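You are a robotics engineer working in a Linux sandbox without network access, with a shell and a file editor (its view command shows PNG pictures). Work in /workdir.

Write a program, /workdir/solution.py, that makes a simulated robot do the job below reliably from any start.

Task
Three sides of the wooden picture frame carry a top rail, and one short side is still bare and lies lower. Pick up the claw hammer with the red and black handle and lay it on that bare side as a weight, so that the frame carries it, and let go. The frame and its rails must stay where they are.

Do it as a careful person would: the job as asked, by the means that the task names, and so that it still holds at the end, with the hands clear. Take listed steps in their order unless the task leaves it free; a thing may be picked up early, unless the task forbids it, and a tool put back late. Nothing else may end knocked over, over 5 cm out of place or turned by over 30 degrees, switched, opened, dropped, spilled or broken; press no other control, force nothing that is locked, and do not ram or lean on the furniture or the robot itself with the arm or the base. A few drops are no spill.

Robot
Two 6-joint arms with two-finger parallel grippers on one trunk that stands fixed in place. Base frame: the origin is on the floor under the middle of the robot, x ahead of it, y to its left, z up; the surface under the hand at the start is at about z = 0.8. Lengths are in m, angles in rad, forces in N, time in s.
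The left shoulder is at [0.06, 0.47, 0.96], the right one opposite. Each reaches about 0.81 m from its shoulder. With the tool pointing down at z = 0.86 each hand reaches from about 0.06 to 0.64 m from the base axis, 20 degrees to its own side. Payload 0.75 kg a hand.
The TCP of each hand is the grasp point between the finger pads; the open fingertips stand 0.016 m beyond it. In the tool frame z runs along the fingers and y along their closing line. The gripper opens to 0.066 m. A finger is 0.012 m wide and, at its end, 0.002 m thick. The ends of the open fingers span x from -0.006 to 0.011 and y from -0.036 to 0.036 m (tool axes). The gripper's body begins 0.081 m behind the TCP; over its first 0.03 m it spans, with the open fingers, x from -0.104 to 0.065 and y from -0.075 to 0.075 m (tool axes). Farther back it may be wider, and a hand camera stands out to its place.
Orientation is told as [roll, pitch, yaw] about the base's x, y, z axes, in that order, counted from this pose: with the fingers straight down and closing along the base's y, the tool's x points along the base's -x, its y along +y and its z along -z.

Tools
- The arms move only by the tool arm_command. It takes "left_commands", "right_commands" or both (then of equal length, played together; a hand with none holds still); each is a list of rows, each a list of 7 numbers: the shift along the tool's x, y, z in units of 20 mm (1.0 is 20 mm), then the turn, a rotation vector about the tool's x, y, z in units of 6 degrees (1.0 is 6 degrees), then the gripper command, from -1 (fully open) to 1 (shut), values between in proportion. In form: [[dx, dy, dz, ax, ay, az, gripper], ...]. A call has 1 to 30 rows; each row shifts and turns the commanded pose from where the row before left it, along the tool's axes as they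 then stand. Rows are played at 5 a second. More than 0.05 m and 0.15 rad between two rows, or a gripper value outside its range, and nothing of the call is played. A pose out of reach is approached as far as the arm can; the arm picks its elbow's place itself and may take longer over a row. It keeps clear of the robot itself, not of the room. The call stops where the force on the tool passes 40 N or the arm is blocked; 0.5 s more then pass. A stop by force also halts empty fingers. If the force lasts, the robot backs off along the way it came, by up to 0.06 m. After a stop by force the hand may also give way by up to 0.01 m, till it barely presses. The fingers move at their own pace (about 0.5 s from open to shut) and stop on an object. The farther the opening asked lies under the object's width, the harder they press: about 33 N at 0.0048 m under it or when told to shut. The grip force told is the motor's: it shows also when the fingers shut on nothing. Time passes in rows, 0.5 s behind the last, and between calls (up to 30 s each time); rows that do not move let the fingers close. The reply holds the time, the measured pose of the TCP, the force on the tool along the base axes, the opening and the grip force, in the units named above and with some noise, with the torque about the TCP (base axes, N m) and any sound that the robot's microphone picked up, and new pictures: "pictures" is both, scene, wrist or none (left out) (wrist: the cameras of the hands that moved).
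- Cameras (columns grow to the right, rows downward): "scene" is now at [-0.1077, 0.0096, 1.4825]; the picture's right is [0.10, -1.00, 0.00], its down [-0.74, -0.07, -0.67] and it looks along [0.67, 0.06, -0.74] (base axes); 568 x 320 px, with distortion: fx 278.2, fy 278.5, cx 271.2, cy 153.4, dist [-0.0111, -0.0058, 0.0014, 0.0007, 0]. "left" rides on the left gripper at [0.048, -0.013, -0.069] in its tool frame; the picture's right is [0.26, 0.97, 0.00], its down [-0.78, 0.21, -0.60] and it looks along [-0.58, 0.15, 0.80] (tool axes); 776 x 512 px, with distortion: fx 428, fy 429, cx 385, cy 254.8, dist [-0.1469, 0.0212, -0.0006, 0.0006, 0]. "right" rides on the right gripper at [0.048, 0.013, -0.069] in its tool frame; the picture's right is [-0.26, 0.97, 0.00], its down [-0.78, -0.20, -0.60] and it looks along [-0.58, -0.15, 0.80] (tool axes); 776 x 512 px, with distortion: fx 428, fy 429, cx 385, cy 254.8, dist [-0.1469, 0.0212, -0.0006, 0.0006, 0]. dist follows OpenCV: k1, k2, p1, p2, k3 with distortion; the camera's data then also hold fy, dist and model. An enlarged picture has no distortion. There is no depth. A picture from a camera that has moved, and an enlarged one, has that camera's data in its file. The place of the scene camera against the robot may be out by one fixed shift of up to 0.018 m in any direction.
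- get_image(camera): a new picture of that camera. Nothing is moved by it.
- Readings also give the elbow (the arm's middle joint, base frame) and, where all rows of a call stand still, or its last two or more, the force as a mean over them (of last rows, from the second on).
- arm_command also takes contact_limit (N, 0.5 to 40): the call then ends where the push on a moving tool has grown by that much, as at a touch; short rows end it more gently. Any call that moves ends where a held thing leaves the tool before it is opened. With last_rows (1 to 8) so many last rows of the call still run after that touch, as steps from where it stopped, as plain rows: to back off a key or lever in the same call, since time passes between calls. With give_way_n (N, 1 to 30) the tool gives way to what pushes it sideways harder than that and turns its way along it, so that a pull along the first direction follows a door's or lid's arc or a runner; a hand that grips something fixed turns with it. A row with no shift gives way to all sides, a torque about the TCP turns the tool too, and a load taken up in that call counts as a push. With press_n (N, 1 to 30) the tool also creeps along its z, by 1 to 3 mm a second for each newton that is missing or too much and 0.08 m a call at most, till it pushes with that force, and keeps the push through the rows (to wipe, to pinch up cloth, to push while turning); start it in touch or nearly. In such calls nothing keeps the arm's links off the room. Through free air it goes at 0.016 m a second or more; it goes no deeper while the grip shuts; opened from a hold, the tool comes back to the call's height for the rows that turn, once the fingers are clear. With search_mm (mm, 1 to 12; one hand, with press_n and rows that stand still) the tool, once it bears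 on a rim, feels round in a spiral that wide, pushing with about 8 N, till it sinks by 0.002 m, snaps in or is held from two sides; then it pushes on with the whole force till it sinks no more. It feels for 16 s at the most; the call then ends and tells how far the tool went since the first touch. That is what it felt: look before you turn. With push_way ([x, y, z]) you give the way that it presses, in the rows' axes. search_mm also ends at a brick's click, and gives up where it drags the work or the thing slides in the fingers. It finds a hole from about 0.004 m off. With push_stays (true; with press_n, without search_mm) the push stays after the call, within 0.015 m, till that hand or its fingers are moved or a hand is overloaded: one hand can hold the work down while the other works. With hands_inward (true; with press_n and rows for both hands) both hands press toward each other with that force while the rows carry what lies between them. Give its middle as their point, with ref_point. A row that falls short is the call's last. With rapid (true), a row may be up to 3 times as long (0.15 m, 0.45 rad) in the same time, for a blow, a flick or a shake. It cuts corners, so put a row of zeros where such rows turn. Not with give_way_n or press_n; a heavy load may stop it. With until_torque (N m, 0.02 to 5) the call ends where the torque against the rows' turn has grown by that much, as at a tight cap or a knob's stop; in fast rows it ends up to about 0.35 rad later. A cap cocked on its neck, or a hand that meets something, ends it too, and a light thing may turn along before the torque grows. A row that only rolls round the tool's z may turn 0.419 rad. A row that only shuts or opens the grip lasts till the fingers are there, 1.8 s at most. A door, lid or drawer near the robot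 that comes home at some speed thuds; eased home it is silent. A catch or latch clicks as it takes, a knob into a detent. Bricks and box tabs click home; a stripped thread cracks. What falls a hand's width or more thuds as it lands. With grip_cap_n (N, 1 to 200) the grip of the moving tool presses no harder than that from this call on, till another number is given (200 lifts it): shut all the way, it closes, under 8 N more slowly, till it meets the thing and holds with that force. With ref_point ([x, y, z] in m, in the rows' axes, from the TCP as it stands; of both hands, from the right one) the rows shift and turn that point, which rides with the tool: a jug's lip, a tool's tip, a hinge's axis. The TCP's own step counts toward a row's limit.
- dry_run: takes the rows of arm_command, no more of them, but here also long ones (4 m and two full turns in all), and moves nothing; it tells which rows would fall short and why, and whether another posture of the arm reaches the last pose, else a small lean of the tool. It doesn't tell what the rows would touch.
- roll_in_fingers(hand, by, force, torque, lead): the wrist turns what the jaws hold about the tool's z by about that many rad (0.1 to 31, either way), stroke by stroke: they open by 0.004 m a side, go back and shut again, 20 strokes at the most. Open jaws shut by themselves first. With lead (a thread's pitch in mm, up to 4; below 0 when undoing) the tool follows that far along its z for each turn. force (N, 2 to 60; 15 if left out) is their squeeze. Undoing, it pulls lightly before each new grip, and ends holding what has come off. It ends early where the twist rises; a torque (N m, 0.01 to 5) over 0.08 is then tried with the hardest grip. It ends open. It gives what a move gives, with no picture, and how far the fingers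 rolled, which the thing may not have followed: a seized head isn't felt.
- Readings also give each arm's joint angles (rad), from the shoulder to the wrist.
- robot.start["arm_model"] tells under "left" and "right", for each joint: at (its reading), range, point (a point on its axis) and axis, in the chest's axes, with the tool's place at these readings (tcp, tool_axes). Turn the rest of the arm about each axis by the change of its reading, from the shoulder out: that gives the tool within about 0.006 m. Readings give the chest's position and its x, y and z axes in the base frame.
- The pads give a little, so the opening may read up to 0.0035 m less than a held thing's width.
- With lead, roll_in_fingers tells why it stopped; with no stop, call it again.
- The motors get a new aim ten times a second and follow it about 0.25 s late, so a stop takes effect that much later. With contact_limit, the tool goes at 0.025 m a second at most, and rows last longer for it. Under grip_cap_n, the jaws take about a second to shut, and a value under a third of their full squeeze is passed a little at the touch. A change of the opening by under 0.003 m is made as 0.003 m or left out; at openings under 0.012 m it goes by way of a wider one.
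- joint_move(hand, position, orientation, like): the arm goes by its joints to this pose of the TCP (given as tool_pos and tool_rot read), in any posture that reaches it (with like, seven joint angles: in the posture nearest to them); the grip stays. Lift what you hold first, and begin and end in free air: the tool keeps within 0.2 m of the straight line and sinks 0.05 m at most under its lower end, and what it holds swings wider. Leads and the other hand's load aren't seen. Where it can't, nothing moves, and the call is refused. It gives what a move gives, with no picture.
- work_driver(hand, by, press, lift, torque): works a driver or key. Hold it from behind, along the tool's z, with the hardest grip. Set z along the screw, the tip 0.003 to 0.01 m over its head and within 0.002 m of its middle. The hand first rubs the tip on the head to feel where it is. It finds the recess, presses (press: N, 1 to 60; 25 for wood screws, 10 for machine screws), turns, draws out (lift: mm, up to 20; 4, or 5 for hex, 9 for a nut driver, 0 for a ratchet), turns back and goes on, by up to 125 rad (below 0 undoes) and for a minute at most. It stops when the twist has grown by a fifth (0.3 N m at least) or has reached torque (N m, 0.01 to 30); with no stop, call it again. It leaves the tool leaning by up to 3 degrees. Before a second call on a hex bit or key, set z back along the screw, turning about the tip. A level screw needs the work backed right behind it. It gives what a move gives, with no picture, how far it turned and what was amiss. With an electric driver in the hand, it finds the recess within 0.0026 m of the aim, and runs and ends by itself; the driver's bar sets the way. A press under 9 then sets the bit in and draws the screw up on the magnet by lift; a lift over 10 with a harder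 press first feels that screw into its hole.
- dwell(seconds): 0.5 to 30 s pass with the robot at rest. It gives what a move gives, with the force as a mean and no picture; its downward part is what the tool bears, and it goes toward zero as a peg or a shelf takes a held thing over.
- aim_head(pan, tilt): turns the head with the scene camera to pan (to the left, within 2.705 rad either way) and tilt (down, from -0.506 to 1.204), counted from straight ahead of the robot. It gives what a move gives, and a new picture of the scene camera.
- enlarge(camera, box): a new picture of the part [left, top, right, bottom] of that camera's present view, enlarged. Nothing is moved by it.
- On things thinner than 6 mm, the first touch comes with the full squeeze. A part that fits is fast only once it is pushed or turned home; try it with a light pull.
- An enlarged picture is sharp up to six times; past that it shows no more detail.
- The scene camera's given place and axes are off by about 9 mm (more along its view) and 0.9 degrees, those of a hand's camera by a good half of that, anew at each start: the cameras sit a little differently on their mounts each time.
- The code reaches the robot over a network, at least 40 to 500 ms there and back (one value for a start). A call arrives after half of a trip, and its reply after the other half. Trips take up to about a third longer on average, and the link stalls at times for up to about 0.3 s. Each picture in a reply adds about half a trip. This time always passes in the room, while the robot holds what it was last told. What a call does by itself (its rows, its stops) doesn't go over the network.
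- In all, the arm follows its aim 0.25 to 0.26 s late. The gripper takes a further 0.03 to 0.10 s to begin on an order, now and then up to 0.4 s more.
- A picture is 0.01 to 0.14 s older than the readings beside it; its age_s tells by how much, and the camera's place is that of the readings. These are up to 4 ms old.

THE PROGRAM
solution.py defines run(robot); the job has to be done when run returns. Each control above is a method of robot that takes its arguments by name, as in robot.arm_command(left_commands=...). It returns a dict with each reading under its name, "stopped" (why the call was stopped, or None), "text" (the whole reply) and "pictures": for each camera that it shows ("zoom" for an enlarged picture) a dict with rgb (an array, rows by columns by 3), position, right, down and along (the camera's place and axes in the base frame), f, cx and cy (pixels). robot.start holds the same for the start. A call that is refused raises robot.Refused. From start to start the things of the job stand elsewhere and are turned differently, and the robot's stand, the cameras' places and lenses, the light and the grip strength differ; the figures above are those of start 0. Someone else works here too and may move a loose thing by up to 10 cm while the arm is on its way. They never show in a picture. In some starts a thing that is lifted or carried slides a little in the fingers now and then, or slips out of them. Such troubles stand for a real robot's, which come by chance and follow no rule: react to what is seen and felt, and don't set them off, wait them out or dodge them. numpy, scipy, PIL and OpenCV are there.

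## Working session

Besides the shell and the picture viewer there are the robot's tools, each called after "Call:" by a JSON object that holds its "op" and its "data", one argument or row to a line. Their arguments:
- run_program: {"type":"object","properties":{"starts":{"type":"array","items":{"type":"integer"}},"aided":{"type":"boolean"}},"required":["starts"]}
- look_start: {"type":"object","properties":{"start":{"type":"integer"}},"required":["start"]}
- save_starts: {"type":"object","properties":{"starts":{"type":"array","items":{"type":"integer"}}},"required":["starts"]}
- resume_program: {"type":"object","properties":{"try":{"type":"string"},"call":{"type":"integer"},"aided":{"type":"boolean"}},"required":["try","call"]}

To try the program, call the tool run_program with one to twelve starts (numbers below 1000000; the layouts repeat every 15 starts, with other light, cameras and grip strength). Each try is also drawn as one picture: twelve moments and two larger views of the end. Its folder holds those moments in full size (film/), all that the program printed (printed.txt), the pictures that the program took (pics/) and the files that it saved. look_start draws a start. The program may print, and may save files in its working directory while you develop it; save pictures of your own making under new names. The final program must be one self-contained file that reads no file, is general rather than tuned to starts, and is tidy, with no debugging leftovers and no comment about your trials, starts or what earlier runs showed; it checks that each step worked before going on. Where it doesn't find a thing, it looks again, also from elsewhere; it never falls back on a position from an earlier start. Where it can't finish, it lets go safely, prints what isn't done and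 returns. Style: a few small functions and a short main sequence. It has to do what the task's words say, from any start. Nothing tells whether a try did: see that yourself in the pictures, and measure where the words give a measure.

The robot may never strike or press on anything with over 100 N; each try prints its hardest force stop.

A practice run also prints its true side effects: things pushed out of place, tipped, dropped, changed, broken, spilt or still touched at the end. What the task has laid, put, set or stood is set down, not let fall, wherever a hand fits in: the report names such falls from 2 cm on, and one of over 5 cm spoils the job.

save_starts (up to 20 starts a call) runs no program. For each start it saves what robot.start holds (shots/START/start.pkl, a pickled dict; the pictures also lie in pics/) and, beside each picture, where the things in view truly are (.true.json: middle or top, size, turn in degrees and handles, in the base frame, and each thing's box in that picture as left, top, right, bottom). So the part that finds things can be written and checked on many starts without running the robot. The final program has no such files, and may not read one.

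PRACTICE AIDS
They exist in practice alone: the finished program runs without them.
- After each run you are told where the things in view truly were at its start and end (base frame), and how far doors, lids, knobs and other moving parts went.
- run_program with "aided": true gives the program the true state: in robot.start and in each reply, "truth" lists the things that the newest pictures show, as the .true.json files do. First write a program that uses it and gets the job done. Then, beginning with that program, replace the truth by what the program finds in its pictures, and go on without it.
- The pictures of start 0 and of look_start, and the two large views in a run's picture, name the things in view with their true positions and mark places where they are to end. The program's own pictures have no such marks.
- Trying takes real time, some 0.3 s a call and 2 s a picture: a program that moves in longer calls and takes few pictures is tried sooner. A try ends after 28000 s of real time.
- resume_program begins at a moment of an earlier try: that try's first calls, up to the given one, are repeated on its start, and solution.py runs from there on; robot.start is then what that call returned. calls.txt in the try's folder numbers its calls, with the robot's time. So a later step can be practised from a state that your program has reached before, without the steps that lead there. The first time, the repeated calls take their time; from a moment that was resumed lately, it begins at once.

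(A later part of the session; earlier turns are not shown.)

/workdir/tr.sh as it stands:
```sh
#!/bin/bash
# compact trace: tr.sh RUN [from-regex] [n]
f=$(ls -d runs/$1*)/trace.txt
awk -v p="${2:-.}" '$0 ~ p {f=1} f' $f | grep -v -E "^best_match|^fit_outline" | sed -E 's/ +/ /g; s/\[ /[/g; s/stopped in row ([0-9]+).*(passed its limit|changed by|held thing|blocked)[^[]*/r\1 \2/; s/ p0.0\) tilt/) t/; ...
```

```bash
cd /workdir && ./tr.sh 015_start14 . 220 | grep -v "^watch" | cut -c1-190 | head -170
```

```text
 #1 t4 l 14r p [278.7 550.2 1114.6] F [-1.3 -2. -10.5] w66.0 (584 -174 813 y-2.0) t 1 z[0.798, 0.828]  | err [-1.3 0.2 -5.2] [-0.9 0.6 0.1] D 0.426
 #2 t7 r 15r p [279.6 -552.1 1111.4] F [2.3 0.8 -4.7] w66.0 (584 -174 813 y-2.0) t 1 z[0.798, 0.828]  | err [-0.4 -2.3 -8.4] [1.4 1. 0.1] D 0.425
survey frame (223 211 813 y-2.4 p-0.0) true (231 217 813 y-2.0 p0.0) hammer (572 -183 813 y-1.4 p0.0) (584 -174 813 y-2.0) t 1 z[0.798, 0.828]
 #6 t13 l 13r p [221.9 216.9 1053.8] F [-6.2 12.1 -6. ] w66.0 (584 -174 813 y-2.0) t 1 z[0.798, 0.828]  | err [-1.4 6.3 0.8] [0.8 -0.7 -0.1] D 0.421
anchor frame (233 213 813 y-2.4 p-0.0) true (231 217 813 y-2.0 p0.0)
 #8 t16 l 13r p [279.3 545.6 1116.9] F [-8.8 -4.7 -10.4] w66.0 (584 -174 813 y-2.0) t 1 z[0.798, 0.828]  | err [-0.7 -4.4 -2.9] [-0.8 -0.3 -0.2] D 0.426
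plan drag right facing 1 lean 0.30 along -0.14 to (482 -178 813 y-1.4 p0.0) strain 0.440 0.440 over -0.030
 #9 t20 r 16r p [354.7 -179.1 943.7] F [-10.5 -12.2 -3.3] w66.0 (584 -174 813 y-2.0) t 1 z[0.798, 0.828]  | err [2. -4.6 2.8] [-1.1 -1.3 -0.3] D 0.446
 #11 t23 r 10r p [421.3 -166. 876.9] F [-4.2 -2.8 3.5] w66.0 (584 -174 813 y-2.0) t 1 z[0.798, 0.828]  | err [0.5 3.7 3.3] [0.1 0.3 0.5] D 0.446
 #13 t24 r 4r p [428.7 -171.7 864.2] F [2.5 4.1 5.9] w66.0 (584 -174 813 y-2.0) t 1 z[0.798, 0.828]  | err [2.6 1.6 2.4] [0.2 -0.6 -0.1] D 0.443
 #14 t26 r 4r p [429.6 -173.3 849.4] F [2.8 4.2 5.7] w66.0 (584 -174 813 y-2.0) t 1 z[0.798, 0.828]  | err [0.3 -0. -0.9] [0.1 -0.2 -0.1] D 0.441
 #15 t27 r 3r p [430.2 -174.4 840.5] F [-1.7 -0.9 5.2] w66.0 (584 -174 813 y-2.0) t 1 z[0.798, 0.828]  | err [-1.7 -1.1 -0.1] [-0.2 0.2 -0. ] D 0.441
 #16 t28 r 11r CL p [431. -176. 826.5] F [3.2 3.3 -3.8] w66.0 (584 -174 813 y-2.0) t 1 z[0.798, 0.828] STOP r5 changed by
 #18 t30 r 6r p [421. -176.6 868.8] F [5.4 3.7 -5.4] w66.0 (584 -174 813 y-2.0) t 1 z[0.798, 0.828]  | err [-1.6 -3.1 -8.7] [-1.1 1.3 -0.3] D 0.443
 #19 t32 r 3r p [428. -170.3 871. ] F [4.2 5.1 0.3] w66.0 (584 -174 813 y-2.0) t 1 z[0.798, 0.828]  | err [0.9 3.2 9.9] [0.7 -0.9 0.1] D 0.443
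 #20 t33 r 5r p [432.7 -170.3 860.7] F [2.1 2.7 5.6] w66.0 (584 -174 813 y-2.0) t 1 z[0.798, 0.828]  | err [2.4 3.2 11.2] [1.1 -1.1 0.1] D 0.442
 #21 t35 r 5r p [433.6 -173.7 840.1] F [1.2 2.9 5.7] w66.0 (584 -174 813 y-2.0) t 1 z[0.798, 0.828]  | err [0.6 -0.2 0.2] [0.2 0.1 0.1] D 0.442
 #22 t37 r 11r CL p [437.4 -176.7 816.9] F [-2. -1.7 -1. ] w65.8 (584 -174 813 y-2.0) t 1 z[0.798, 0.828] STOP r10 changed by
 #24 t39 r 4r p [437. -177.1 816.9] F [4.3 3.5 0.1] w31.0 (584 -175 813 y-1.0) t 1 z[0.799, 0.828] 
 #26 t40 r 3r p [436.6 -177.1 816.8] F [13.4 11.6 -8.5] w31.0 (583 -174 813 y0.0) t 1 z[0.799, 0.828]  | err [-3.4 -2.7 -14.4] [-1.2 1.4 0.1] D 0.442
 #27 t44 r 14r p [341.8 -175.3 820.4] F [13.5 13.6 -9.3] w31.0 (488 -173 816 y-1.0) t 1 z[0.799, 0.833]  | err [5.2 -0.6 3.6] [-0.3 -0.4 -0.1] D 0.379
 #28 t46 r 13r CL p [342.9 -171.5 817.1] F [1.2 1.2 1.1] w31.0 (489 -172 814 y-2.0) t 1 z[0.799, 0.83] STOP r8 changed by
 #29 t48 r 4r p [343.3 -169.8 817.9] F [1.5 1.9 -0.2] w59.0 (489 -172 813 y-2.0) t 1 z[0.798, 0.828] 
 #30 t51 r 14r p [341.3 -172. 936.3] F [-0.3 -1. -10.2] w59.2 (489 -172 813 y-2.0) t 1 z[0.798, 0.828] 
 #31 t53 r 4r p [341.5 -171.4 936.5] F [5. 6.3 3.6] w66.0 (489 -172 813 y-2.0) t 1 z[0.798, 0.828] 
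 #32 t57 r 16r p [277.7 -551.6 1121.5] F [-8.8 5.5 -11.2] w66.0 (489 -172 813 y-2.0) t 1 z[0.798, 0.828]  | err [-2.3 -1.8 1.7] [2. -1.1 0.1] D 0.429
survey frame (233 213 813 y-2.4 p0.0) true (231 217 813 y-2.0 p0.0) hammer (488 -178 813 y-1.7 p-0.0) (489 -172 813 y-2.0) t 1 z[0.798, 0.828]
plan carry right facing 1 lean 0.49 along -0.00 to (272 76 834 y82.6 p0.0) strain 0.444 0.495 over -0.026
 #36 t63 r 16r p [398.8 -183.8 938.8] F [-12.1 -12.5 -2.6] w66.0 (489 -172 813 y-2.0) t 1 z[0.798, 0.828]  | err [0.4 -8.1 -2.1] [-0.9 0.3 -0.3] D 0.474
 #38 t66 r 11r p [456.5 -164.7 876.5] F [3.1 3.3 6.1] w66.0 (489 -172 813 y-2.0) t 1 z[0.798, 0.828]  | err [3.9 5.7 5.1] [0.3 -0.4 -0.3] D 0.445
 #40 t68 r 6r p [464.6 -175.2 854.5] F [2.6 3.7 5.7] w66.0 (489 -172 813 y-2.0) t 1 z[0.798, 0.828]  | err [-1.9 1.8 -0.3] [0.5 -0. 0.6] D 0.439
 #41 t69 r 4r p [467.4 -180.5 839.8] F [-13.8 -11.7 2.4] w66.0 (489 -172 813 y-2.0) t 1 z[0.798, 0.828]  | err [-4.3 -3.5 -4.2] [-0.7 0.4 -0.1] D 0.440
 #42 t70 r 3r p [476.9 -178.1 835. ] F [-12.8 -9.8 3.2] w66.0 (489 -172 813 y-2.0) t 1 z[0.798, 0.828]  | err [0.9 -1. 0. ] [-0.4 0.1 -0.2] D 0.447
 #43 t73 r 11r CL p [484.6 -175.7 817.2] F [2.1 3.8 2.4] w66.0 (489 -172 813 y-2.0) t 1 z[0.798, 0.828] STOP r9 changed by
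 #45 t75 r 4r p [484.6 -175.9 816.9] F [8.1 8.4 0.9] w23.5 (489 -171 813 y-2.0) t 1 z[0.798, 0.828] 
 #47 t76 r 5r p [484.9 -174.9 824.7] F [12.3 11.1 -15.8] w23.5 (490 -170 820 y-2.0) t 0 z[0.805, 0.836]  | err [-5.5 -4. -23.2] [-1.7 2.3 -0.3] D 0.451
 #48 t78 r 5r p [483.2 -177.4 880. ] F [0.2 0.5 0.2] w0.0 (487 -168 813 y0.0) t 1 z[0.798, 0.828] STOP r5 held thing
 #49 t80 r 8r p [480.5 -179.3 934. ] F [-1.3 -1.2 -8.9] w0.0 (487 -168 813 y0.0) t 1 z[0.798, 0.828] 
 #50 t83 r 4r p [479.7 -179. 933.7] F [2.1 2.6 1.5] w65.8 (487 -168 813 y0.0) t 1 z[0.798, 0.828] 
Looking again: the hammer slipped out of the fingers.
 #51 t87 r 17r p [279.2 -552.7 1117.2] F [-2. 1.7 -9.8] w65.8 (487 -168 813 y0.0) t 1 z[0.798, 0.828]  | err [-0.8 -2.9 -2.6] [2.3 -1.4 0.2] D 0.426
survey frame (233 214 813 y-2.4 p-0.0) true (231 217 813 y-2.0 p0.0) hammer (485 -177 813 y-0.2 p-0.0) (487 -168 813 y0.0) t 1 z[0.798, 0.828]
plan carry right facing 1 lean 0.49 along -0.00 to (272 76 834 y82.6 p-0.0) strain 0.442 0.495 over -0.018
 #55 t93 r 16r p [395.7 -181.6 943.3] F [-12.1 -12.6 -2.8] w65.8 (487 -168 813 y0.0) t 1 z[0.798, 0.828]  | err [-0.2 -5.4 2.4] [-1.1 -0.5 -0.2] D 0.473
 #57 t96 r 10r p [454.3 -166.5 876.7] F [3.9 3.8 5.6] w65.8 (487 -168 813 y0.0) t 1 z[0.798, 0.828]  | err [4.1 3.1 5.2] [0.2 -0.4 -0.2] D 0.441
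 #59 t98 r 6r p [462.6 -173.6 854.5] F [1.1 2.7 6.1] w65.8 (487 -168 813 y0.0) t 1 z[0.798, 0.828]  | err [-1.6 2.3 -0.3] [0. -0.4 0.7] D 0.437
 #60 t99 r 4r p [466.7 -180.5 840.2] F [-11.3 -10.7 2.4] w65.8 (487 -168 813 y0.0) t 1 z[0.798, 0.828]  | err [-2.7 -4.7 -3.8] [-0.2 0.8 -0.4] D 0.438
 #61 t100 r 3r p [473.1 -176.1 834.9] F [-12.5 -10.2 4.1] w65.8 (487 -168 813 y0.0) t 1 z[0.798, 0.828]  | err [-0.6 -0.4 -0.1] [-0.3 0.1 0.1] D 0.443
 #62 t103 r 11r CL p [483.8 -173.3 817.2] F [3.1 2.2 -1.1] w65.8 (487 -168 813 y0.0) t 1 z[0.798, 0.828] STOP r10 changed by
 #64 t104 r 4r p [484. -173.7 817.4] F [8.2 7.4 0.7] w23.5 (487 -168 813 y0.0) t 1 z[0.798, 0.828] 
 #66 t106 r 6r p [482.8 -173.8 822.3] F [14.7 12.4 -15.9] w23.5 (485 -168 818 y0.0) t 0 z[0.803, 0.833]  | err [-6.9 -5.1 -26.2] [-1.9 2.4 0. ] D 0.448
 #67 t108 r 6r p [480.3 -175.7 868.3] F [-1.6 -0.2 -17. ] w23.5 (483 -172 862 y-1.0) t 3 z[0.844, 0.881]  | err [-3.7 -2. -4.1] [-0.3 0.7 -0. ] D 0.455
 #69 t110 r 6r p [466.2 -141.5 875.8] F [3.3 2.4 -15.1] w23.5 (469 -136 869 y9.0) t 3 z[0.85, 0.887]  | err [1.7 -2.9 1. ] [-0.6 -0. -0.4] D 0.458
 #71 t112 r 6r p [443.4 -105.9 877.4] F [-0.5 -1.1 -12.7] w23.5 (446 -100 870 y20.0) t 3 z[0.85, 0.889]  | err [1. -2. 2.7] [-0.2 -0.4 -0.1] D 0.458
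 #73 t114 r 5r p [421.5 -70. 884. ] F [-5.7 -8.1 -10.2] w23.5 (423 -64 875 y30.0) t 3 z[0.852, 0.897]  | err [-1. 1.2 9.5] [0.8 -0.9 0.2] D 0.462
 #75 t116 r 6r p [399.6 -38.5 886.4] F [-10.6 -16.8 -4.1] w23.5 (400 -31 877 y41.0) t 4 z[0.853, 0.9]  | err [1.7 1. 11.9] [0.8 -0.9 0.1] D 0.469
 #76 t117 r 3r p [399.3 -36.8 877.9] F [-4.8 -6.9 -1.2] w23.5 (400 -30 869 y41.0) t 3 z[0.847, 0.891]  | err [1.4 2.7 3.4] [0.5 -0.5 0.2] D 0.470
 #78 t118 r 5r p [366.4 -11.6 871.6] F [-10.3 -18.9 -4.8] w23.5 (367 -5 865 y50.0) t 3 z[0.846, 0.883]  | err [-0.2 -2. -3.2] [-0.5 0.5 -0.2] D 0.473
 #80 t120 r 6r p [332.2 16.2 873.3] F [-9.1 -17.6 -4.1] w23.5 (332 23 866 y61.0) t 4 z[0.846, 0.886]  | err [0.6 -1.4 -1.5] [-0.3 -0.4 0.2] D 0.477
 #82 t122 r 4r p [334.6 21.1 861.3] F [1.3 3.5 1.4] w23.5 (334 28 852 y61.0) t 4 z[0.829, 0.876] 
 #83 t123 r 2r p [334.3 21.9 853.6] F [3.3 2.7 1.5] w23.5 (334 29 845 y61.0) t 4 z[0.821, 0.868] 
 #84 t125 r 23r CL p [336.1 25.4 842.2] F [-1.3 -3.1 -2.3] w23.5 (336 33 834 y61.0) t 4 z[0.813, 0.856] STOP r10 changed by
 #85 t127 r 4r p [336.6 25.7 842.6] F [3.2 4.6 0.9] w51.7 (336 33 835 y61.0) t 4 z[0.816, 0.854] 
 #86 t130 r 11r p [334.2 23.4 930.4] F [-1.3 -1.3 -9.5] w51.7 (336 33 835 y61.0) t 4 z[0.816, 0.854] 
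 #87 t132 r 4r p [334.8 23.6 932.6] F [2.1 3.9 -7.3] w65.6 (336 33 835 y61.0) t 4 z[0.816, 0.854] 
Looking again: FORCED set-down at step 7.
 #88 t136 r 22r p [276.5 -553.1 1115.3] F [-8.4 5.9 -10.5] w65.6 (336 33 835 y61.0) t 4 z[0.816, 0.854]  | err [-3.5 -3.3 -4.5] [3.2 -1. 0.3] D 0.425
survey frame (233 213 813 y-2.4 p0.0) true (231 217 813 y-2.0 p0.0) hammer (333 27 834 y61.7 p-0.0) (336 33 835 y61.0) t 4 z[0.816, 0.854]
plan carry right facing 1 lean 0.49 along -0.00 to (272 76 834 y82.6 p0.0) strain 0.473 0.495 over 0.003
 #92 t143 r 19r p [294.5 -57.4 955.5] F [-9.2 -18.4 -4.2] w65.6 (336 33 835 y61.0) t 4 z[0.816, 0.854]  | err [4.3 -5.5 -6.4] [-1.2 -0.1 -0.7] D 0.507
 #94 t146 r 11r p [315.8 3.4 899.6] F [2.6 3.7 6.4] w65.6 (336 33 835 y61.0) t 4 z[0.816, 0.854]  | err [1.4 1.7 5.3] [0.6 -0.4 0.2] D 0.466
 #96 t148 r 6r p [320.9 5.8 873.5] F [-8.8 -15.4 0.5] w65.6 (336 33 835 y61.0) t 4 z[0.816, 0.854]  | err [-5.1 -3.1 -3.9] [-0.8 0.5 0.6] D 0.470
 #97 t149 r 4r p [327.9 12.7 865.8] F [-9.4 -15.6 1. ] w65.6 (336 33 835 y61.0) t 4 z[0.816, 0.854]  | err [-0.4 -0.8 -0.8] [-0.4 0. 0.2] D 0.476
 #98 t150 r 3r p [330.8 17.5 857.8] F [-9.2 -16.3 3.1] w65.6 (336 33 835 y61.0) t 4 z[0.816, 0.854]  | err [0.6 0.2 0.3] [-0.2 0.1 -0.1] D 0.480
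 #99 t154 r 11r CL p [339.6 33.9 842.2] F [4.5 9.6 1.3] w65.6 (336 34 835 y61.0) t 4 z[0.816, 0.854] STOP r11 changed by
 #101 t156 r 7r p [321.9 1.3 880.8] F [7.2 15.4 -5.7] w65.6 (336 33 835 y61.0) t 4 z[0.816, 0.854]  | err [-2.5 0.3 -11.2] [-0.6 0.4 -0.3] D 0.463
 #102 t157 r 2r p [323.5 -2.3 888.5] F [1.7 5.4 -8.3] w65.6 (336 33 835 y61.0) t 4 z[0.816, 0.854]  | err [-0.9 -3.3 -3.5] [-0.8 0.5 0.3] D 0.463
 #103 t158 r 4r p [330.5 7.8 896.7] F [-9.1 -13.9 1.1] w65.6 (336 33 835 y61.0) t 4 z[0.816, 0.854]  | err [2.7 0. 19.9] [1.3 -0.8 -0.3] D 0.469
 #104 t160 r 7r p [330.3 11.7 866.4] F [-8.7 -16.4 0.4] w65.6 (336 33 835 y61.0) t 4 z[0.816, 0.854]  | err [0. -0.9 0.4] [0.2 -0.1 -0. ] D 0.470
 #105 t161 r 3r p [332.4 16.3 857.2] F [-8.2 -16.7 2.3] w65.6 (336 33 835 y61.0) t 4 z[0.816, 0.854]  | err [0.1 -0.3 0.1] [0.1 0.1 -0.1] D 0.474
 #106 t164 r 11r CL p [341.3 33.1 842.4] F [6.1 12. 2.7] w65.6 (336 34 835 y61.0) t 4 z[0.816, 0.854] STOP r11 changed by
 #108 t166 r 7r p [321.8 -1.3 880.8] F [9.5 16.6 -4.3] w65.6 (336 34 835 y61.0) t 4 z[0.816, 0.854]  | err [-2.2 -0.4 -9.8] [-0.8 0.6 -0. ] D 0.457
 #109 t167 r 2r p [323.5 -2. 889. ] F [9.4 18.2 -2.6] w65.6 (336 34 835 y61.0) t 4 z[0.816, 0.854]  | err [-0.5 -1.1 -1.6] [-0.2 0. -0.1] D 0.456
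 #110 t168 r 4r p [327.2 4.5 891.2] F [-9.7 -15.1 1.6] w65.6 (336 34 835 y61.0) t 4 z[0.816, 0.854]  | err [-0.4 -1.7 15.6] [1. -0.6 -0.1] D 0.460
 #111 t170 r 6r p [331.2 10.1 865.5] F [-8.2 -14.7 3.3] w65.6 (336 34 835 y61.0) t 4 z[0.816, 0.854]  | err [1.1 -1.2 0.5] [-0. -0.2 -0.1] D 0.465
 #112 t171 r 3r p [333.4 14.9 855.7] F [-7.7 -15.4 3. ] w65.6 (336 34 835 y61.0) t 4 z[0.816, 0.854]  | err [1.3 -0.6 -0.5] [-0. -0.2 -0.1] D 0.468
 #113 t174 r 11r CL p [341.2 32.7 842.4] F [8.1 13.4 0.6] w65.6 (336 34 835 y61.0) t 4 z[0.816, 0.854] STOP r11 changed by
 #115 t177 r 11r p [339.5 30.1 930. ] F [-1.7 -1. -8.4] w65.6 (336 34 835 y61.0) t 4 z[0.816, 0.854] 
 #116 t179 r 4r p [339.8 30.4 931.4] F [-1.6 0. -9.3] w65.6 (336 34 835 y61.0) t 4 z[0.816, 0.854] 
Looking again: the fingers didn't come down astride the handle.
 #117 t184 r 22r p [271. -553.2 1115.4] F [-8.6 5.2 -11.7] w65.6 (336 34 835 y61.0) t 4 z[0.816, 0.854]  | err [-9. -3.4 -4.4] [3. -1.3 -0.3] D 0.421
survey frame (233 214 813 y-2.4 p0.0) true (231 217 813 y-2.0 p0.0) hammer (333 28 834 y61.6 p0.0) (336 34 835 y61.0) t 4 z[0.816, 0.854]
plan carry left facing -1 lean 0.49 along 0.00 to (272 76 834 y82.6 p0.0) strain 0.482 0.440 over 0.012
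 #121 t190 l 19r p [375.1 110.8 960.8] F [-13.4 16.4 -5.6] w66.0 (336 34 835 y61.0) t 4 z[0.816, 0.854]  | err [-0.5 4.3 -1.1] [0.7 -0.1 0.6] D 0.517
 #123 t193 l 12r p [353.9 52.4 891.8] F [3.7 -3.2 5.4] w66.0 (336 34 835 y61.0) t 4 z[0.816, 0.854]  | err [0.7 -4.3 5.4] [-0.2 -0.3 -0.6] D 0.484
 #125 t195 l 5r p [350. 50.9 874.5] F [2.4 0. 5.2] w66.0 (336 34 835 y61.0) t 4 z[0.816, 0.854]  | err [1.9 0.5 0.1] [-0.5 -0.1 -0.1] D 0.478
 #126 t197 l 4r p [345.3 47.1 861.8] F [-1.4 3.6 4.2] w66.0 (336 34 835 y61.0) t 4 z[0.816, 0.854]  | err [-0. 2. -2.2] [0.3 0.4 -0.2] D 0.479
 #127 t198 l 3r p [341.6 41.7 855. ] F [-6.7 7.6 3.2] w66.0 (336 34 835 y61.0) t 4 z[0.816, 0.854]  | err [-1.4 1.1 -0.4] [0.5 0.3 0. ] D 0.479
 #128 t200 l 11r CL p [341.7 32.3 846.2] F [3.2 -3.9 -0.8] w66.0 (336 34 835 y61.0) t 4 z[0.816, 0.854] STOP r8 changed by
 #130 t202 l 6r p [348.9 63.2 876.4] F [-0.7 -1. -9.7] w66.0 (336 34 835 y61.0) t 4 z[0.816, 0.854]  | err [-3.2 3.7 -15.8] [1.5 1.5 -0.3] D 0.479
 #131 t203 l 3r p [351.4 61.1 893. ] F [4.5 -4.2 -6.5] w66.0 (336 34 835 y61.0) t 4 z[0.816, 0.854]  | err [-0.7 1.6 0.8] [-0. 0.2 -0. ] D 0.479
 #132 t204 l 5r p [352.4 51.7 895.9] F [-9.2 10.4 1.6] w66.0 (336 34 835 y61.0) t 4 z[0.816, 0.854]  | err [4.1 -0.5 18.6] [-1.3 -1.4 0.3] D 0.480
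 #133 t206 l 7r p [347.9 44.4 871.8] F [-0.1 1.1 5.4] w66.0 (336 34 835 y61.0) t 4 z[0.816, 0.854]  | err [2.3 -2.7 5. ] [-0.5 -0.7 0.3] D 0.481
 #134 t208 l 4r p [344.2 41.9 859. ] F [0.8 0.9 5.7] w66.0 (336 34 835 y61.0) t 4 z[0.816, 0.854]  | err [0.9 -0.9 0.9] [-0.1 -0.2 -0.2] D 0.480
 #135 t210 l 11r CL p [341.5 33.6 846.4] F [2.3 -2. -0.7] w65.8 (336 34 835 y61.0) t 4 z[0.816, 0.854] STOP r9 changed by
 #137 t212 l 6r p [349.2 59.9 880. ] F [9.1 -10.2 -6.2] w66.0 (336 34 835 y61.0) t 4 z[0.816, 0.854]  | err [-2.8 0.5 -12. ] [0.9 1.1 0.1] D 0.480
 #138 t213 l 3r p [351. 60.7 890.9] F [7.3 -7.5 -5.7] w66.0 (336 34 835 y61.0) t 4 z[0.816, 0.854]  | err [-1. 1.3 -1.1] [0.4 0.3 0. ] D 0.480
 #139 t215 l 4r p [352. 52.4 892.3] F [0.1 1.8 1.7] w66.0 (336 34 835 y61.0) t 4 z[0.816, 0.854]  | err [3.9 0.3 15.2] [-1.1 -1.1 0.1] D 0.480
 #140 t216 l 6r p [347.6 44.9 874.1] F [2.8 -1.9 5.5] w66.0 (336 34 835 y61.0) t 4 z[0.816, 0.854]  | err [2.2 -2. 7.4] [-0.9 -1. 0. ] D 0.479
 #141 t218 l 4r p [342.9 43.8 855.5] F [-2.2 3.5 4.7] w66.0 (336 34 835 y61.0) t 4 z[0.816, 0.854]  | err [-0.2 1.2 -2.4] [0.3 0.4 -0.1] D 0.479
 #142 t220 l 11r CL p [340.1 37.8 846.8] F [2.8 -3. -1.4] w66.0 (336 34 835 y61.0) t 4 z[0.816, 0.854] STOP r7 changed by
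 #144 t223 l 11r p [338.3 39.8 933.5] F [-2.5 1.1 -9.5] w66.0 (336 34 835 y61.0) t 4 z[0.816, 0.854] 
 #145 t224 l 4r p [338.8 39.8 934.4] F [-1.4 0.2 -8.8] w66.0 (336 34 835 y61.0) t 4 z[0.816, 0.854] 
Looking again: the fingers didn't come down astride the handle.
 #146 t229 l 23r p [273.8 553.4 1121.8] F [-8. -5.5 -12.5] w66.0 (336 34 835 y61.0) t 4 z[0.816, 0.854]  | err [-6.2 3.4 2. ] [-2.7 -1.8 0.1] D 0.427
survey frame (233 214 813 y-2.4 p0.0) true (231 217 813 y-2.0 p0.0) hammer (333 28 834 y61.6 p0.0) (336 34 835 y61.0) t 4 z[0.816, 0.854]
plan carry right facing 1 lean 0.49 along -0.00 to (272 76 834 y82.6 p0.0) strain 0.474 0.495 over 0.014
 #150 t236 r 19r p [293.1 -55.3 959. ] F [-10. -18.7 -3.9] w65.6 (336 34 835 y61.0) t 4 z[0.816, 0.854]  | err [2.4 -4.7 -2.9] [-1.3 -0.1 -0.3] D 0.510
 #152 t239 r 11r p [316.7 6.2 900.1] F [2.9 3.1 6.6] w65.6 (336 34 835 y61.0) t 4 z[0.816, 0.854]  | err [1.9 3.5 5.7] [0.6 -0.5 -0.1] D 0.468
 #154 t241 r 6r p [321.3 6.8 870.5] F [-10.4 -15.9 1.2] w65.6 (336 34 835 y61.0) t 4 z[0.816, 0.854]  | err [-5. -2.3 -7. ] [-0.7 0.6 0.5] D 0.470
 #155 t242 r 3r p [327.9 14.1 867. ] F [-9.7 -15.7 2.5] w65.6 (336 34 835 y61.0) t 4 z[0.816, 0.854]  | err [-0.8 0.4 0.4] [-0.4 0.2 0.2] D 0.477
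 #156 t243 r 3r p [331.1 17.4 858.2] F [-9.9 -16.1 2.6] w65.6 (336 34 835 y61.0) t 4 z[0.816, 0.854]  | err [0.4 -0.1 0.6] [-0.1 -0.1 -0. ] D 0.479
 #157 t246 r 11r CL p [340.3 31. 842.3] F [5. 8. -1.5] w65.6 (336 35 835 y61.0) t 4 z[0.816, 0.854] STOP r11 changed by
 #159 t248 r 7r p [322.6 0.6 881.2] F [8.4 17. -4.3] w65.6 (336 35 835 y61.0) t 4 z[0.816, 0.854]  | err [-1.6 -0.8 -10.7] [-1.1 0.5 -0.2] D 0.464
 #160 t249 r 2r p [323.4 0.6 891.6] F [9.3 17.7 -3.6] w65.6 (336 35 835 y61.0) t 4 z[0.816, 0.854]  | err [-0.8 -0.8 -0.3] [-0.1 0.3 -0. ] D 0.463
 #161 t250 r 4r p [326.6 4.5 892.9] F [-8.5 -15.8 -0.1] w65.6 (336 35 835 y61.0) t 4 z[0.816, 0.854]  | err [-1.1 -3.7 16.2] [0.8 -0.6 -0.1] D 0.464
 #162 t252 r 6r p [331.6 14.8 865.8] F [-8.3 -15.8 1.5] w65.6 (336 35 835 y61.0) t 4 z[0.816, 0.854]  | err [1.5 1.8 -0.2] [0.3 -0.2 0.3] D 0.472
 #163 t253 r 3r p [332. 16.9 857.9] F [-7.7 -16. 2.1] w65.6 (336 35 835 y61.0) t 4 z[0.816, 0.854]  | err [-0.2 -0.1 0.8] [0.1 0.1 -0.2] D 0.474
 #164 t256 r 11r CL p [340.7 34.2 842.2] F [3.8 7.6 -0.1] w65.8 (337 36 835 y61.0) t 4 z[0.816, 0.854] STOP r11 changed by
 #166 t258 r 7r p [323. -0.8 880.1] F [8.3 17.2 -4.6] w65.6 (337 36 835 y61.0) t 4 z[0.816, 0.854]  | err [-1.6 -0.7 -10.3] [-1.1 0.4 -0.3] D 0.458
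 #167 t259 r 2r p [323.4 -1.4 888.4] F [4. 10.3 -6. ] w65.6 (337 36 835 y61.0) t 4 z[0.816, 0.854]  | err [-1.2 -1.3 -2. ] [-0.4 0.3 0.2] D 0.457
 #168 t261 r 4r p [328.3 5.1 892.8] F [-9.2 -13.9 0.8] w65.6 (337 36 835 y61.0) t 4 z[0.816, 0.854]  | err [0.2 -2. 17.4] [1.4 -0.6 0.1] D 0.460
 #169 t262 r 6r p [332.8 10.8 864.8] F [-8.1 -15.8 2. ] w65.6 (337 36 835 y61.0) t 4 z[0.816, 0.854]  | err [2.2 -1.3 -0.1] [0.1 -0.1 -0. ] D 0.465
 #170 t264 r 3r p [332.4 17.5 856.3] F [-8.1 -15.8 1.9] w65.6 (337 36 835 y61.0) t 4 z[0.816, 0.854]  | err [-0.3 1.1 0.3] [-0.1 -0. -0.2] D 0.470
 #171 t267 r 11r CL p [341.4 32.7 842.1] F [3.2 7.4 -2.4] w65.6 (337 36 835 y61.0) t 4 z[0.816, 0.854] STOP r11 changed by
 #173 t270 r 11r p [338.8 29.1 929.8] F [-0.3 -0.8 -9.3] w65.6 (337 36 835 y61.0) t 4 z[0.816, 0.854] 
 #174 t271 r 4r p [338.8 29.3 931. ] F [-1.3 1. -8.6] w65.6 (337 36 835 y61.0) t 4 z[0.816, 0.854] 
Looking again: the fingers didn't come down astride the handle.
 #175 t276 r 22r p [273.4 -552.8 1116.3] F [-7.6 6.1 -12.2] w65.6 (337 36 835 y61.0) t 4 z[0.816, 0.854]  | err [-6.6 -3. -3.5] [3.3 -1.3 -0.1] D 0.423
survey frame (233 214 813 y-2.4 p0.0) true (231 217 813 y-2.0 p0.0) hammer (334 30 834 y61.5 p0.0) (337 36 835 y61.0) t 4 z[0.816, 0.854]
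plan carry left facing -1 lean 0.49 along 0.00 to (272 76 834 y82.6 p0.0) strain 0.481 0.440 over 0.021
 #179 t283 l 19r p [378.6 113.2 960.1] F [-13.7 15.9 -5.9] w66.0 (337 36 835 y61.0) t 4 z[0.816, 0.854]  | err [2. 4.9 -1.8] [1. -0.1 0.4] D 0.518
 #181 t286 l 12r p [353.7 53.8 890.3] F [2.8 -3.1 6.9] w66.0 (337 36 835 y61.0) t 4 z[0.816, 0.854]  | err [-0.3 -4.5 4.4] [-0.2 -0.4 -0.6] D 0.483
 #183 t287 l 4r p [351. 53.9 873.9] F [3. -1.4 6.1] w66.0 (337 36 835 y61.0) t 4 z[0.816, 0.854]  | err [2.1 1.7 -0.2] [-0.3 0.3 0. ] D 0.478
 #184 t289 l 4r p [345.9 47.2 862. ] F [4.2 -3.9 5.7] w66.0 (337 36 835 y61.0) t 4 z[0.816, 0.854]  | err [-0.3 0.3 -1.7] [0.2 -0.2 0.4] D 0.477
 #185 t290 l 3r p [342.9 44.7 851.8] F [-13. 13.9 1.6] w66.0 (337 36 835 y61.0) t 4 z[0.816, 0.854]  | err [-1. 2.2 -3.3] [0.7 0.3 0. ] D 0.478
 #186 t292 l 11r CL p [341.6 37. 846.6] F [4.9 -6.8 -0.8] w66.0 (337 36 835 y61.0) t 4 z[0.816, 0.854] STOP r7 changed by
 #188 t294 l 6r p [350.3 63.5 880.3] F [6.8 -8.6 -7.6] w66.0 (337 36 835 y61.0) t 4 z[0.816, 0.854]  | err [-2.6 2. -11.8] [0.7 1.1 -0. ] D 0.478
 #189 t295 l 3r p [352.7 63.5 888.7] F [-1.3 0.9 -9.2] w66.0 (337 36 835 y61.0) t 4 z[0.816, 0.854]  | err [-0.2 2. -3.4] [0.7 0.4 0.3] D 0.479
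 #190 t296 l 4r p [350.6 54.9 890.2] F [-5.1 5.8 -0.9] w66.0 (337 36 835 y61.0) t 4 z[0.816, 0.854]  | err [1.5 0.8 12.9] [-0.6 -0.9 -0.2] D 0.479
 #191 t298 l 6r p [347.7 46.5 875.1] F [-8.5 9.4 3.2] w66.0 (337 36 835 y61.0) t 4 z[0.816, 0.854]  | err [1.3 -2.4 8.3] [-0.8 -0.7 -0.1] D 0.479
 #192 t300 l 4r p [345.6 42.9 860.5] F [-0.2 3.1 5.5] w66.0 (337 36 835 y61.0) t 4 z[0.816, 0.854]  | err [1.5 -1.7 2.5] [-0.6 -0.4 -0.2] D 0.479
 #193 t302 l 12r CL p [343.2 36. 845.9] F [4.2 -3.2 -0.2] w65.8 (337 36 835 y61.0) t 4 z[0.816, 0.854] STOP r10 changed by
 #195 t304 l 6r p [350.3 61.5 878.1] F [7.2 -9.2 -6.6] w66.0 (337 36 835 y61.0) t 4 z[0.816, 0.854]  | err [-2.4 0.2 -13.4] [0.9 0.7 -0.3] D 0.479
 #196 t305 l 3r p [351.2 63. 891.5] F [3.1 -4.1 -6.8] w66.0 (337 36 835 y61.0) t 4 z[0.816, 0.854]  | err [-1.5 1.7 -0. ] [0.3 0.4 -0. ] D 0.479
 #197 t306 l 4r p [353.6 54.7 892.5] F [-0.4 2.1 2.8] w66.0 (337 36 835 y61.0) t 4 z[0.816, 0.854]  | err [4.8 0.8 15.8] [-1. -1.2 0.4] D 0.479
 #198 t308 l 6r p [346.9 47.1 871.4] F [-3.8 4.9 4.2] w66.0 (337 36 835 y61.0) t 4 z[0.816, 0.854]  | err [0.8 -1.6 5.2] [-0.7 -0.3 -0.1] D 0.479
 #199 t310 l 4r p [344.4 44.4 858.5] F [-0.8 2.6 5.3] w66.0 (337 36 835 y61.0) t 4 z[0.816, 0.854]  | err [0.6 -0. 1. ] [-0. -0. -0.1] D 0.479
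 #200 t312 l 12r CL p [342. 36.6 846.1] F [2.5 -3.3 0.8] w66.0 (337 36 835 y61.0) t 4 z[0.816, 0.854] STOP r9 changed by
 #202 t315 l 11r p [341. 39. 933.] F [-2.1 0.6 -9.6] w66.0 (337 36 835 y61.0) t 4 z[0.816, 0.854] 
 #203 t316 l 4r p [341. 38.8 933.9] F [-0.4 -0.7 -7.8] w66.0 (337 36 835 y61.0) t 4 z[0.816, 0.854] 
Looking again: the fingers didn't come down astride the handle.
 #204 t321 l 23r p [272.8 554.3 1118.6] F [-7.6 -6. -12.3] w66.0 (337 36 835 y61.0) t 4 z[0.816, 0.854]  | err [-7.2 4.3 -1.2] [-2.9 -1.5 0.1] D 0.425
survey frame (233 214 813 y-2.4 p0.0) true (231 217 813 y-2.0 p0.0) hammer (334 30 834 y61.5 p0.0) (337 36 835 y61.0) t 4 z[0.816, 0.854]
plan carry right facing 1 lean 0.49 along -0.00 to (272 76 834 y82.6 p0.0) strain 0.476 0.495 over 0.026
 #208 t328 r 19r p [293.3 -55. 958.7] F [-7. -15.5 -3. ] w65.6 (337 36 835 y61.0) t 4 z[0.816, 0.854]  | err [2. -6.2 -3.2] [-1.2 -0.1 -0.4] D 0.510
 #210 t331 r 11r p [316.9 9. 899.2] F [1.6 3.9 7.5] w65.6 (337 36 835 y61.0) t 4 z[0.816, 0.854]  | err [1.7 4.2 5.5] [0.4 -0.2 0.4] D 0.471
 #212 t333 r 6r p [323. 9.7 871. ] F [-9.9 -16.9 -0.2] w65.6 (337 36 835 y61.0) t 4 z[0.816, 0.854]  | err [-4.3 -2. -6.1] [-0.7 0.1 0.3] D 0.473
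 #213 t334 r 3r p [329.9 16.4 866.4] F [-10.5 -15.8 0.8] w65.6 (337 36 835 y61.0) t 4 z[0.816, 0.854]  | err [0.2 0.2 0.1] [-0.2 0.3 -0.2] D 0.480
```

```bash
cd /workdir && ./tr.sh 015_start14 . 600 | cut -c1-190 | grep -n -E "^plan|^Looking|^Done|FINAL|^watch|^locate| CL " | sed -n 20,120p; cat exp2.py
```

```text
83: #99 t154 r 11r CL p [339.6 33.9 842.2] F [4.5 9.6 1.3] w65.6 (336 34 835 y61.0) t 4 z[0.816, 0.854] STOP r11 changed by
89: #106 t164 r 11r CL p [341.3 33.1 842.4] F [6.1 12. 2.7] w65.6 (336 34 835 y61.0) t 4 z[0.816, 0.854] STOP r11 changed by
95: #113 t174 r 11r CL p [341.2 32.7 842.4] F [8.1 13.4 0.6] w65.6 (336 34 835 y61.0) t 4 z[0.816, 0.854] STOP r11 changed by
98:Looking again: the fingers didn't come down astride the handle.
101:plan carry left facing -1 lean 0.49 along 0.00 to (272 76 834 y82.6 p0.0) strain 0.482 0.440 over 0.012
107: #128 t200 l 11r CL p [341.7 32.3 846.2] F [3.2 -3.9 -0.8] w66.0 (336 34 835 y61.0) t 4 z[0.816, 0.854] STOP r8 changed by
113: #135 t210 l 11r CL p [341.5 33.6 846.4] F [2.3 -2. -0.7] w65.8 (336 34 835 y61.0) t 4 z[0.816, 0.854] STOP r9 changed by
119: #142 t220 l 11r CL p [340.1 37.8 846.8] F [2.8 -3. -1.4] w66.0 (336 34 835 y61.0) t 4 z[0.816, 0.854] STOP r7 changed by
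122:Looking again: the fingers didn't come down astride the handle.
125:plan carry right facing 1 lean 0.49 along -0.00 to (272 76 834 y82.6 p0.0) strain 0.474 0.495 over 0.014
131: #157 t246 r 11r CL p [340.3 31. 842.3] F [5. 8. -1.5] w65.6 (336 35 835 y61.0) t 4 z[0.816, 0.854] STOP r11 changed by
137: #164 t256 r 11r CL p [340.7 34.2 842.2] F [3.8 7.6 -0.1] w65.8 (337 36 835 y61.0) t 4 z[0.816, 0.854] STOP r11 changed by
143: #171 t267 r 11r CL p [341.4 32.7 842.1] F [3.2 7.4 -2.4] w65.6 (337 36 835 y61.0) t 4 z[0.816, 0.854] STOP r11 changed by
146:Looking again: the fingers didn't come down astride the handle.
149:plan carry left facing -1 lean 0.49 along 0.00 to (272 76 834 y82.6 p0.0) strain 0.481 0.440 over 0.021
155: #186 t292 l 11r CL p [341.6 37. 846.6] F [4.9 -6.8 -0.8] w66.0 (337 36 835 y61.0) t 4 z[0.816, 0.854] STOP r7 changed by
161: #193 t302 l 12r CL p [343.2 36. 845.9] F [4.2 -3.2 -0.2] w65.8 (337 36 835 y61.0) t 4 z[0.816, 0.854] STOP r10 changed by
167: #200 t312 l 12r CL p [342. 36.6 846.1] F [2.5 -3.3 0.8] w66.0 (337 36 835 y61.0) t 4 z[0.816, 0.854] STOP r9 changed by
170:Looking again: the fingers didn't come down astride the handle.
173:plan carry right facing 1 lean 0.49 along -0.00 to (272 76 834 y82.6 p0.0) strain 0.476 0.495 over 0.026
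179: #215 t338 r 11r CL p [336.4 27.2 842.2] F [2.9 5.3 -1.8] w65.6 (337 36 835 y61.0) t 4 z[0.816, 0.854] STOP r9 changed by
183:watch hammer (336 27 862 y63.3 p-0.4) sight [-0.4 -0.3 11.3 26.9] (333 32 864 y62.0) t 5 z[0.843, 0.885]
187:Looking again: the hammer slipped out of the fingers.
190:plan carry left facing -1 lean 0.49 along 0.00 to (272 76 834 y82.6 p-0.0) strain 0.475 0.440 over 0.025
196: #236 t369 l 11r CL p [338.5 35.1 846.4] F [5.7 -6.5 -1.3] w66.0 (331 35 835 y64.0) t 4 z[0.816, 0.853] STOP r8 changed by
202: #243 t379 l 12r CL p [336.4 37. 846.6] F [-4.3 3.9 -1.4] w66.0 (331 35 835 y64.0) t 4 z[0.816, 0.853] STOP r8 changed by
208: #250 t389 l 11r CL p [337. 34.5 846.4] F [5.5 -5.9 0.1] w66.0 (331 35 835 y64.0) t 4 z[0.816, 0.853] STOP r9 changed by
211:Looking again: the fingers didn't come down astride the handle.
214:plan carry right facing 1 lean 0.49 along -0.00 to (272 76 834 y82.6 p0.0) strain 0.473 0.495 over 0.033
220: #265 t415 r 12r CL p [335.3 30.1 842.4] F [2.8 4. -0.3] w66.0 (332 36 835 y63.0) t 4 z[0.816, 0.853] STOP r11 changed by
226: #272 t426 r 11r CL p [338. 34.8 842.2] F [8. 13. 2.3] w66.0 (332 36 835 y63.0) t 4 z[0.816, 0.853] STOP r11 changed by
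232: #279 t436 r 11r CL p [337.9 35.1 842.5] F [7. 12.6 0.5] w66.0 (332 37 835 y63.0) t 4 z[0.816, 0.853] STOP r11 changed by
235:Looking again: the fingers didn't come down astride the handle.
238:plan carry left facing -1 lean 0.49 along 0.00 to (272 76 834 y82.6 p0.0) strain 0.475 0.440 over 0.035
244: #294 t461 l 11r CL p [336. 41. 846.9] F [-6.1 4.3 -1.2] w66.0 (332 37 835 y63.0) t 4 z[0.816, 0.853] STOP r5 changed by
250: #301 t470 l 11r CL p [335.6 41.5 847.2] F [-2.4 2.4 -1.2] w66.0 (332 37 835 y63.0) t 4 z[0.816, 0.853] STOP r7 changed by
256: #308 t480 l 11r CL p [336.3 40.1 846.6] F [4.8 -6.5 -0.6] w66.0 (332 37 835 y63.0) t 4 z[0.816, 0.853] STOP r7 changed by
259:Looking again: the fingers didn't come down astride the handle.
262:plan carry right facing 1 lean 0.49 along -0.00 to (272 76 834 y82.7 p0.0) strain 0.474 0.495 over 0.044
268: #323 t506 r 11r CL p [336.9 35. 842.3] F [3.5 6.7 -0.9] w66.0 (332 37 835 y63.0) t 4 z[0.816, 0.853] STOP r11 changed by
274: #330 t516 r 11r CL p [336.9 34. 842.4] F [6.5 11.8 1.1] w66.0 (333 38 835 y63.0) t 4 z[0.816, 0.853] STOP r10 changed by
280: #337 t527 r 11r CL p [336.6 33. 842.2] F [9. 16.1 1.9] w66.0 (333 38 835 y63.0) t 4 z[0.816, 0.853] STOP r11 changed by
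284:watch hammer (335 29 862 y65.2 p-0.4) sight [4.4 -0.6 9.1 29.3] (332 33 864 y64.0) t 4 z[0.843, 0.884]
286:watch hammer (307 49 872 y73.2 p0.3) sight [4.3 -0.2 8.9 29.5] (304 54 872 y72.0) t 5 z[0.853, 0.892]
290:watch hammer (269 69 870 y82.5 p0.0) sight [4.6 -0.2 8.4 29.4] (267 73 871 y81.0) t 5 z[0.851, 0.89]
295:Looking again: FORCED drop at step 3.
298:plan carry left facing -1 lean 0.30 along 0.00 to (284 279 826 y75.7 p-0.0) strain 0.440 0.440 over -0.030
304: #365 t566 l 11r CL p [267.5 74.3 843.7] F [-0.1 -1.4 -1.8] w66.0 (268 74 839 y81.0) t 5 z[0.811, 0.868] STOP r7 changed by
309: #371 t574 l 10r CL p [271.9 68.5 833.6] F [-5.4 13. 10.8] w66.0 (267 70 839 y81.0) t 5 z[0.811, 0.866] 
313:watch hammer (271 70 863 y82.2 p0.8) sight [0.2 0.5 1.6 -17.9] (272 73 865 y81.0) t 0 z[0.85, 0.879]
315:watch hammer (275 103 872 y80.5 p-0.7) sight [-0.1 0.7 1.4 -17.9] (274 106 876 y80.0) t 2 z[0.857, 0.896]
317:watch hammer (277 153 870 y79.5 p-0.5) sight [-0. 0.8 1.3 -18. ] (275 157 875 y79.0) t 2 z[0.855, 0.895]
319:watch hammer (280 193 870 y78.6 p-5.7) sight [-0.1 0.6 1.3 -12.6] (278 197 884 y78.0) t 7 z[0.849, 0.919]
321:watch hammer (279 237 869 y77.1 p-0.8) sight [0.5 0.8 1.2 -12.6] (278 239 876 y76.0) t 2 z[0.854, 0.897]
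323:watch hammer (281 279 869 y75.2 p-0.2) sight [0. 0.4 1.2 -12.6] (280 282 875 y75.0) t 2 z[0.855, 0.895]
325:locate hammer (280 281 869 y75.7 p-0.2) (280 282 875 y75.0) t 2 z[0.855, 0.895]
327:watch hammer (281 280 868 y75.5 p-0.2) sight [0.1 0.6 1.2 -12.5] (282 282 874 y74.0) t 2 z[0.855, 0.894]
328:locate hammer (281 280 868 y75.4 p-0.2) (282 282 874 y74.0) t 2 z[0.855, 0.894]
330:watch hammer (285 279 853 y75.6 p0.0) sight [0. 0.8 1.3 -12.5] (284 281 859 y75.0) t 2 z[0.839, 0.879]
331:locate hammer (284 279 853 y75.5 p0.0) (284 281 859 y75.0) t 2 z[0.839, 0.879]
333:watch hammer (286 278 850 y75.7 p-0.2) sight [0. 0.6 1.4 -12.4] (286 280 856 y75.0) t 2 z[0.836, 0.877]
334:locate hammer (286 278 850 y75.7 p-0.2) (286 280 856 y75.0) t 2 z[0.836, 0.877]
336:watch hammer (288 278 845 y75.9 p-0.1) sight [0.3 0.6 1.5 -12.5] (289 279 851 y75.0) t 2 z[0.832, 0.87]
338: #403 t596 l 19r CL p [289.2 276.6 831.4] F [-0.2 -0.1 -1.9] w20.9 (289 278 835 y75.0) t 2 z[0.814, 0.855] STOP r5 changed by
344:Done: the hammer lies on the frame's bare side.
345:FINAL (55 63 13 y77.0 p0.0) clear [16.3 45.2 76.4 30.3 20.3 27. 35.8] (289 278 826 y75.0) t 1 z[0.811, 0.841]

# forced trouble: the first two carries end early, by a set-down or by opened fingers
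_rng = None
_check = Load.check_grip
_carry = carry
_state = dict(n=0, k=99, left=2)
def carry(load, head, place):
    global _rng
    if _rng is None: _rng = np.random.default_rng(int(abs(load.arm.robot.start['pictures']['scene']['rgb'].astype(int).sum())) + 1)
    n = len(carry_path(load.arm, load.hammer(), head.frame @ place, np.linalg.inv(load.hold)))
    _state.update(n=0, k=int(_rng.integers(max(1, n - 6), n + 1)) if _state['left'] else 99)
    _carry(load, head, place)
def _cg(self):
    _check(self); _state['n'] += 1
    if _state['n'] == _state['k']:
        _state['left'] -= 1
        if _rng.random() < 0.5:
            self.arm.set_grip(0.0); self.arm.set_grip(OPEN); raise Mishap('FORCED drop at step %d' % _state['k'])
        raise Mishap('FORCED set-down at step %d' % _state['k'])
Load.check_grip = _cg
```

```bash
cd /workdir && awk '/#92 /{f=1} /#116 /{f=0} f' runs/015_start14*/trace.txt | grep -E "fit_outline|CL" | cut -c1-220; echo; awk '/#121 /{f=1} /#145 /{f=0} f' runs/015_start14*/trace.txt | grep -E "fit_outline|CL" | cut -c1-220
```

```text
fit_outline hamme (328 32 834 y65.7 p0.0) -> (328 29 833 y63.7 p-2.9) {'shaft': 20, 'collar': 3, 'neck': 3}
fit_outline hamme (328 29 833 y63.7 p-2.9) -> (336 29 832 y63.0 p-2.9) {'shaft': 13, 'neck': 3}
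   #99 t154 r 11r CL p [339.6  33.9 842.2] F [4.5 9.6 1.3] w65.6 g0 TRUE (336 34 835 y61.0 p0.0) tilt 4 z[0.816, 0.854] STOP stopped in row 11 (right hand): the force on the tool changed by as much as was asked; the comm
fit_outline hamme (336 29 832 y63.0 p-2.9) -> (339 29 832 y63.2 p-1.5) {'shaft': 12, 'neck': 3}
   #106 t164 r 11r CL p [341.3  33.1 842.4] F [ 6.1 12.   2.7] w65.6 g0 TRUE (336 34 835 y61.0 p0.0) tilt 4 z[0.816, 0.854] STOP stopped in row 11 (right hand): the force on the tool changed by as much as was asked; the 
fit_outline hamme (339 29 832 y63.2 p-1.5) -> (339 29 831 y63.9 p-0.1) {'shaft': 11, 'neck': 3}
   #113 t174 r 11r CL p [341.2  32.7 842.4] F [ 8.1 13.4  0.6] w65.6 g0 TRUE (336 34 835 y61.0 p0.0) tilt 4 z[0.816, 0.854] STOP stopped in row 11 (right hand): the force on the tool changed by as much as was asked; the 
fit_outline hamme (339 29 831 y63.9 p-0.1) -> (339 28 831 y64.7 p1.0) {'shaft': 11, 'neck': 3}

fit_outline hamme (333 23 834 y63.6 p0.0) -> (336 25 829 y61.7 p-3.0) {'shaft': 20, 'grip': 6, 'collar': 3, 'neck': 3}
fit_outline hamme (336 25 829 y61.7 p-3.0) -> (336 27 831 y62.4 p-2.0) {'shaft': 20, 'grip': 4, 'collar': 3, 'neck': 3}
   #128 t200 l 11r CL p [341.7  32.3 846.2] F [ 3.2 -3.9 -0.8] w66.0 g0 TRUE (336 34 835 y61.0 p0.0) tilt 4 z[0.816, 0.854] STOP stopped in row 8 (left hand): the force on the tool changed by as much as was asked; the co
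fit_outline hamme (336 27 831 y62.4 p-2.0) -> (336 29 833 y62.3 p-1.0) {'shaft': 20, 'grip': 1, 'collar': 3, 'neck': 3}
   #135 t210 l 11r CL p [341.5  33.6 846.4] F [ 2.3 -2.  -0.7] w65.8 g0 TRUE (336 34 835 y61.0 p0.0) tilt 4 z[0.816, 0.854] STOP stopped in row 9 (left hand): the force on the tool changed by as much as was asked; the co
fit_outline hamme (336 29 833 y62.3 p-1.0) -> (336 29 833 y62.2 p-1.1) {'shaft': 19, 'grip': 1, 'collar': 3, 'neck': 3}
   #142 t220 l 11r CL p [340.1  37.8 846.8] F [ 2.8 -3.  -1.4] w66.0 g0 TRUE (336 34 835 y61.0 p0.0) tilt 4 z[0.816, 0.854] STOP stopped in row 7 (left hand): the force on the tool changed by as much as was asked; the co
fit_outline hamme (336 29 833 y62.2 p-1.1) -> (336 30 833 y62.2 p-0.9) {'shaft': 20, 'grip': 1, 'collar': 3, 'neck': 3}
```

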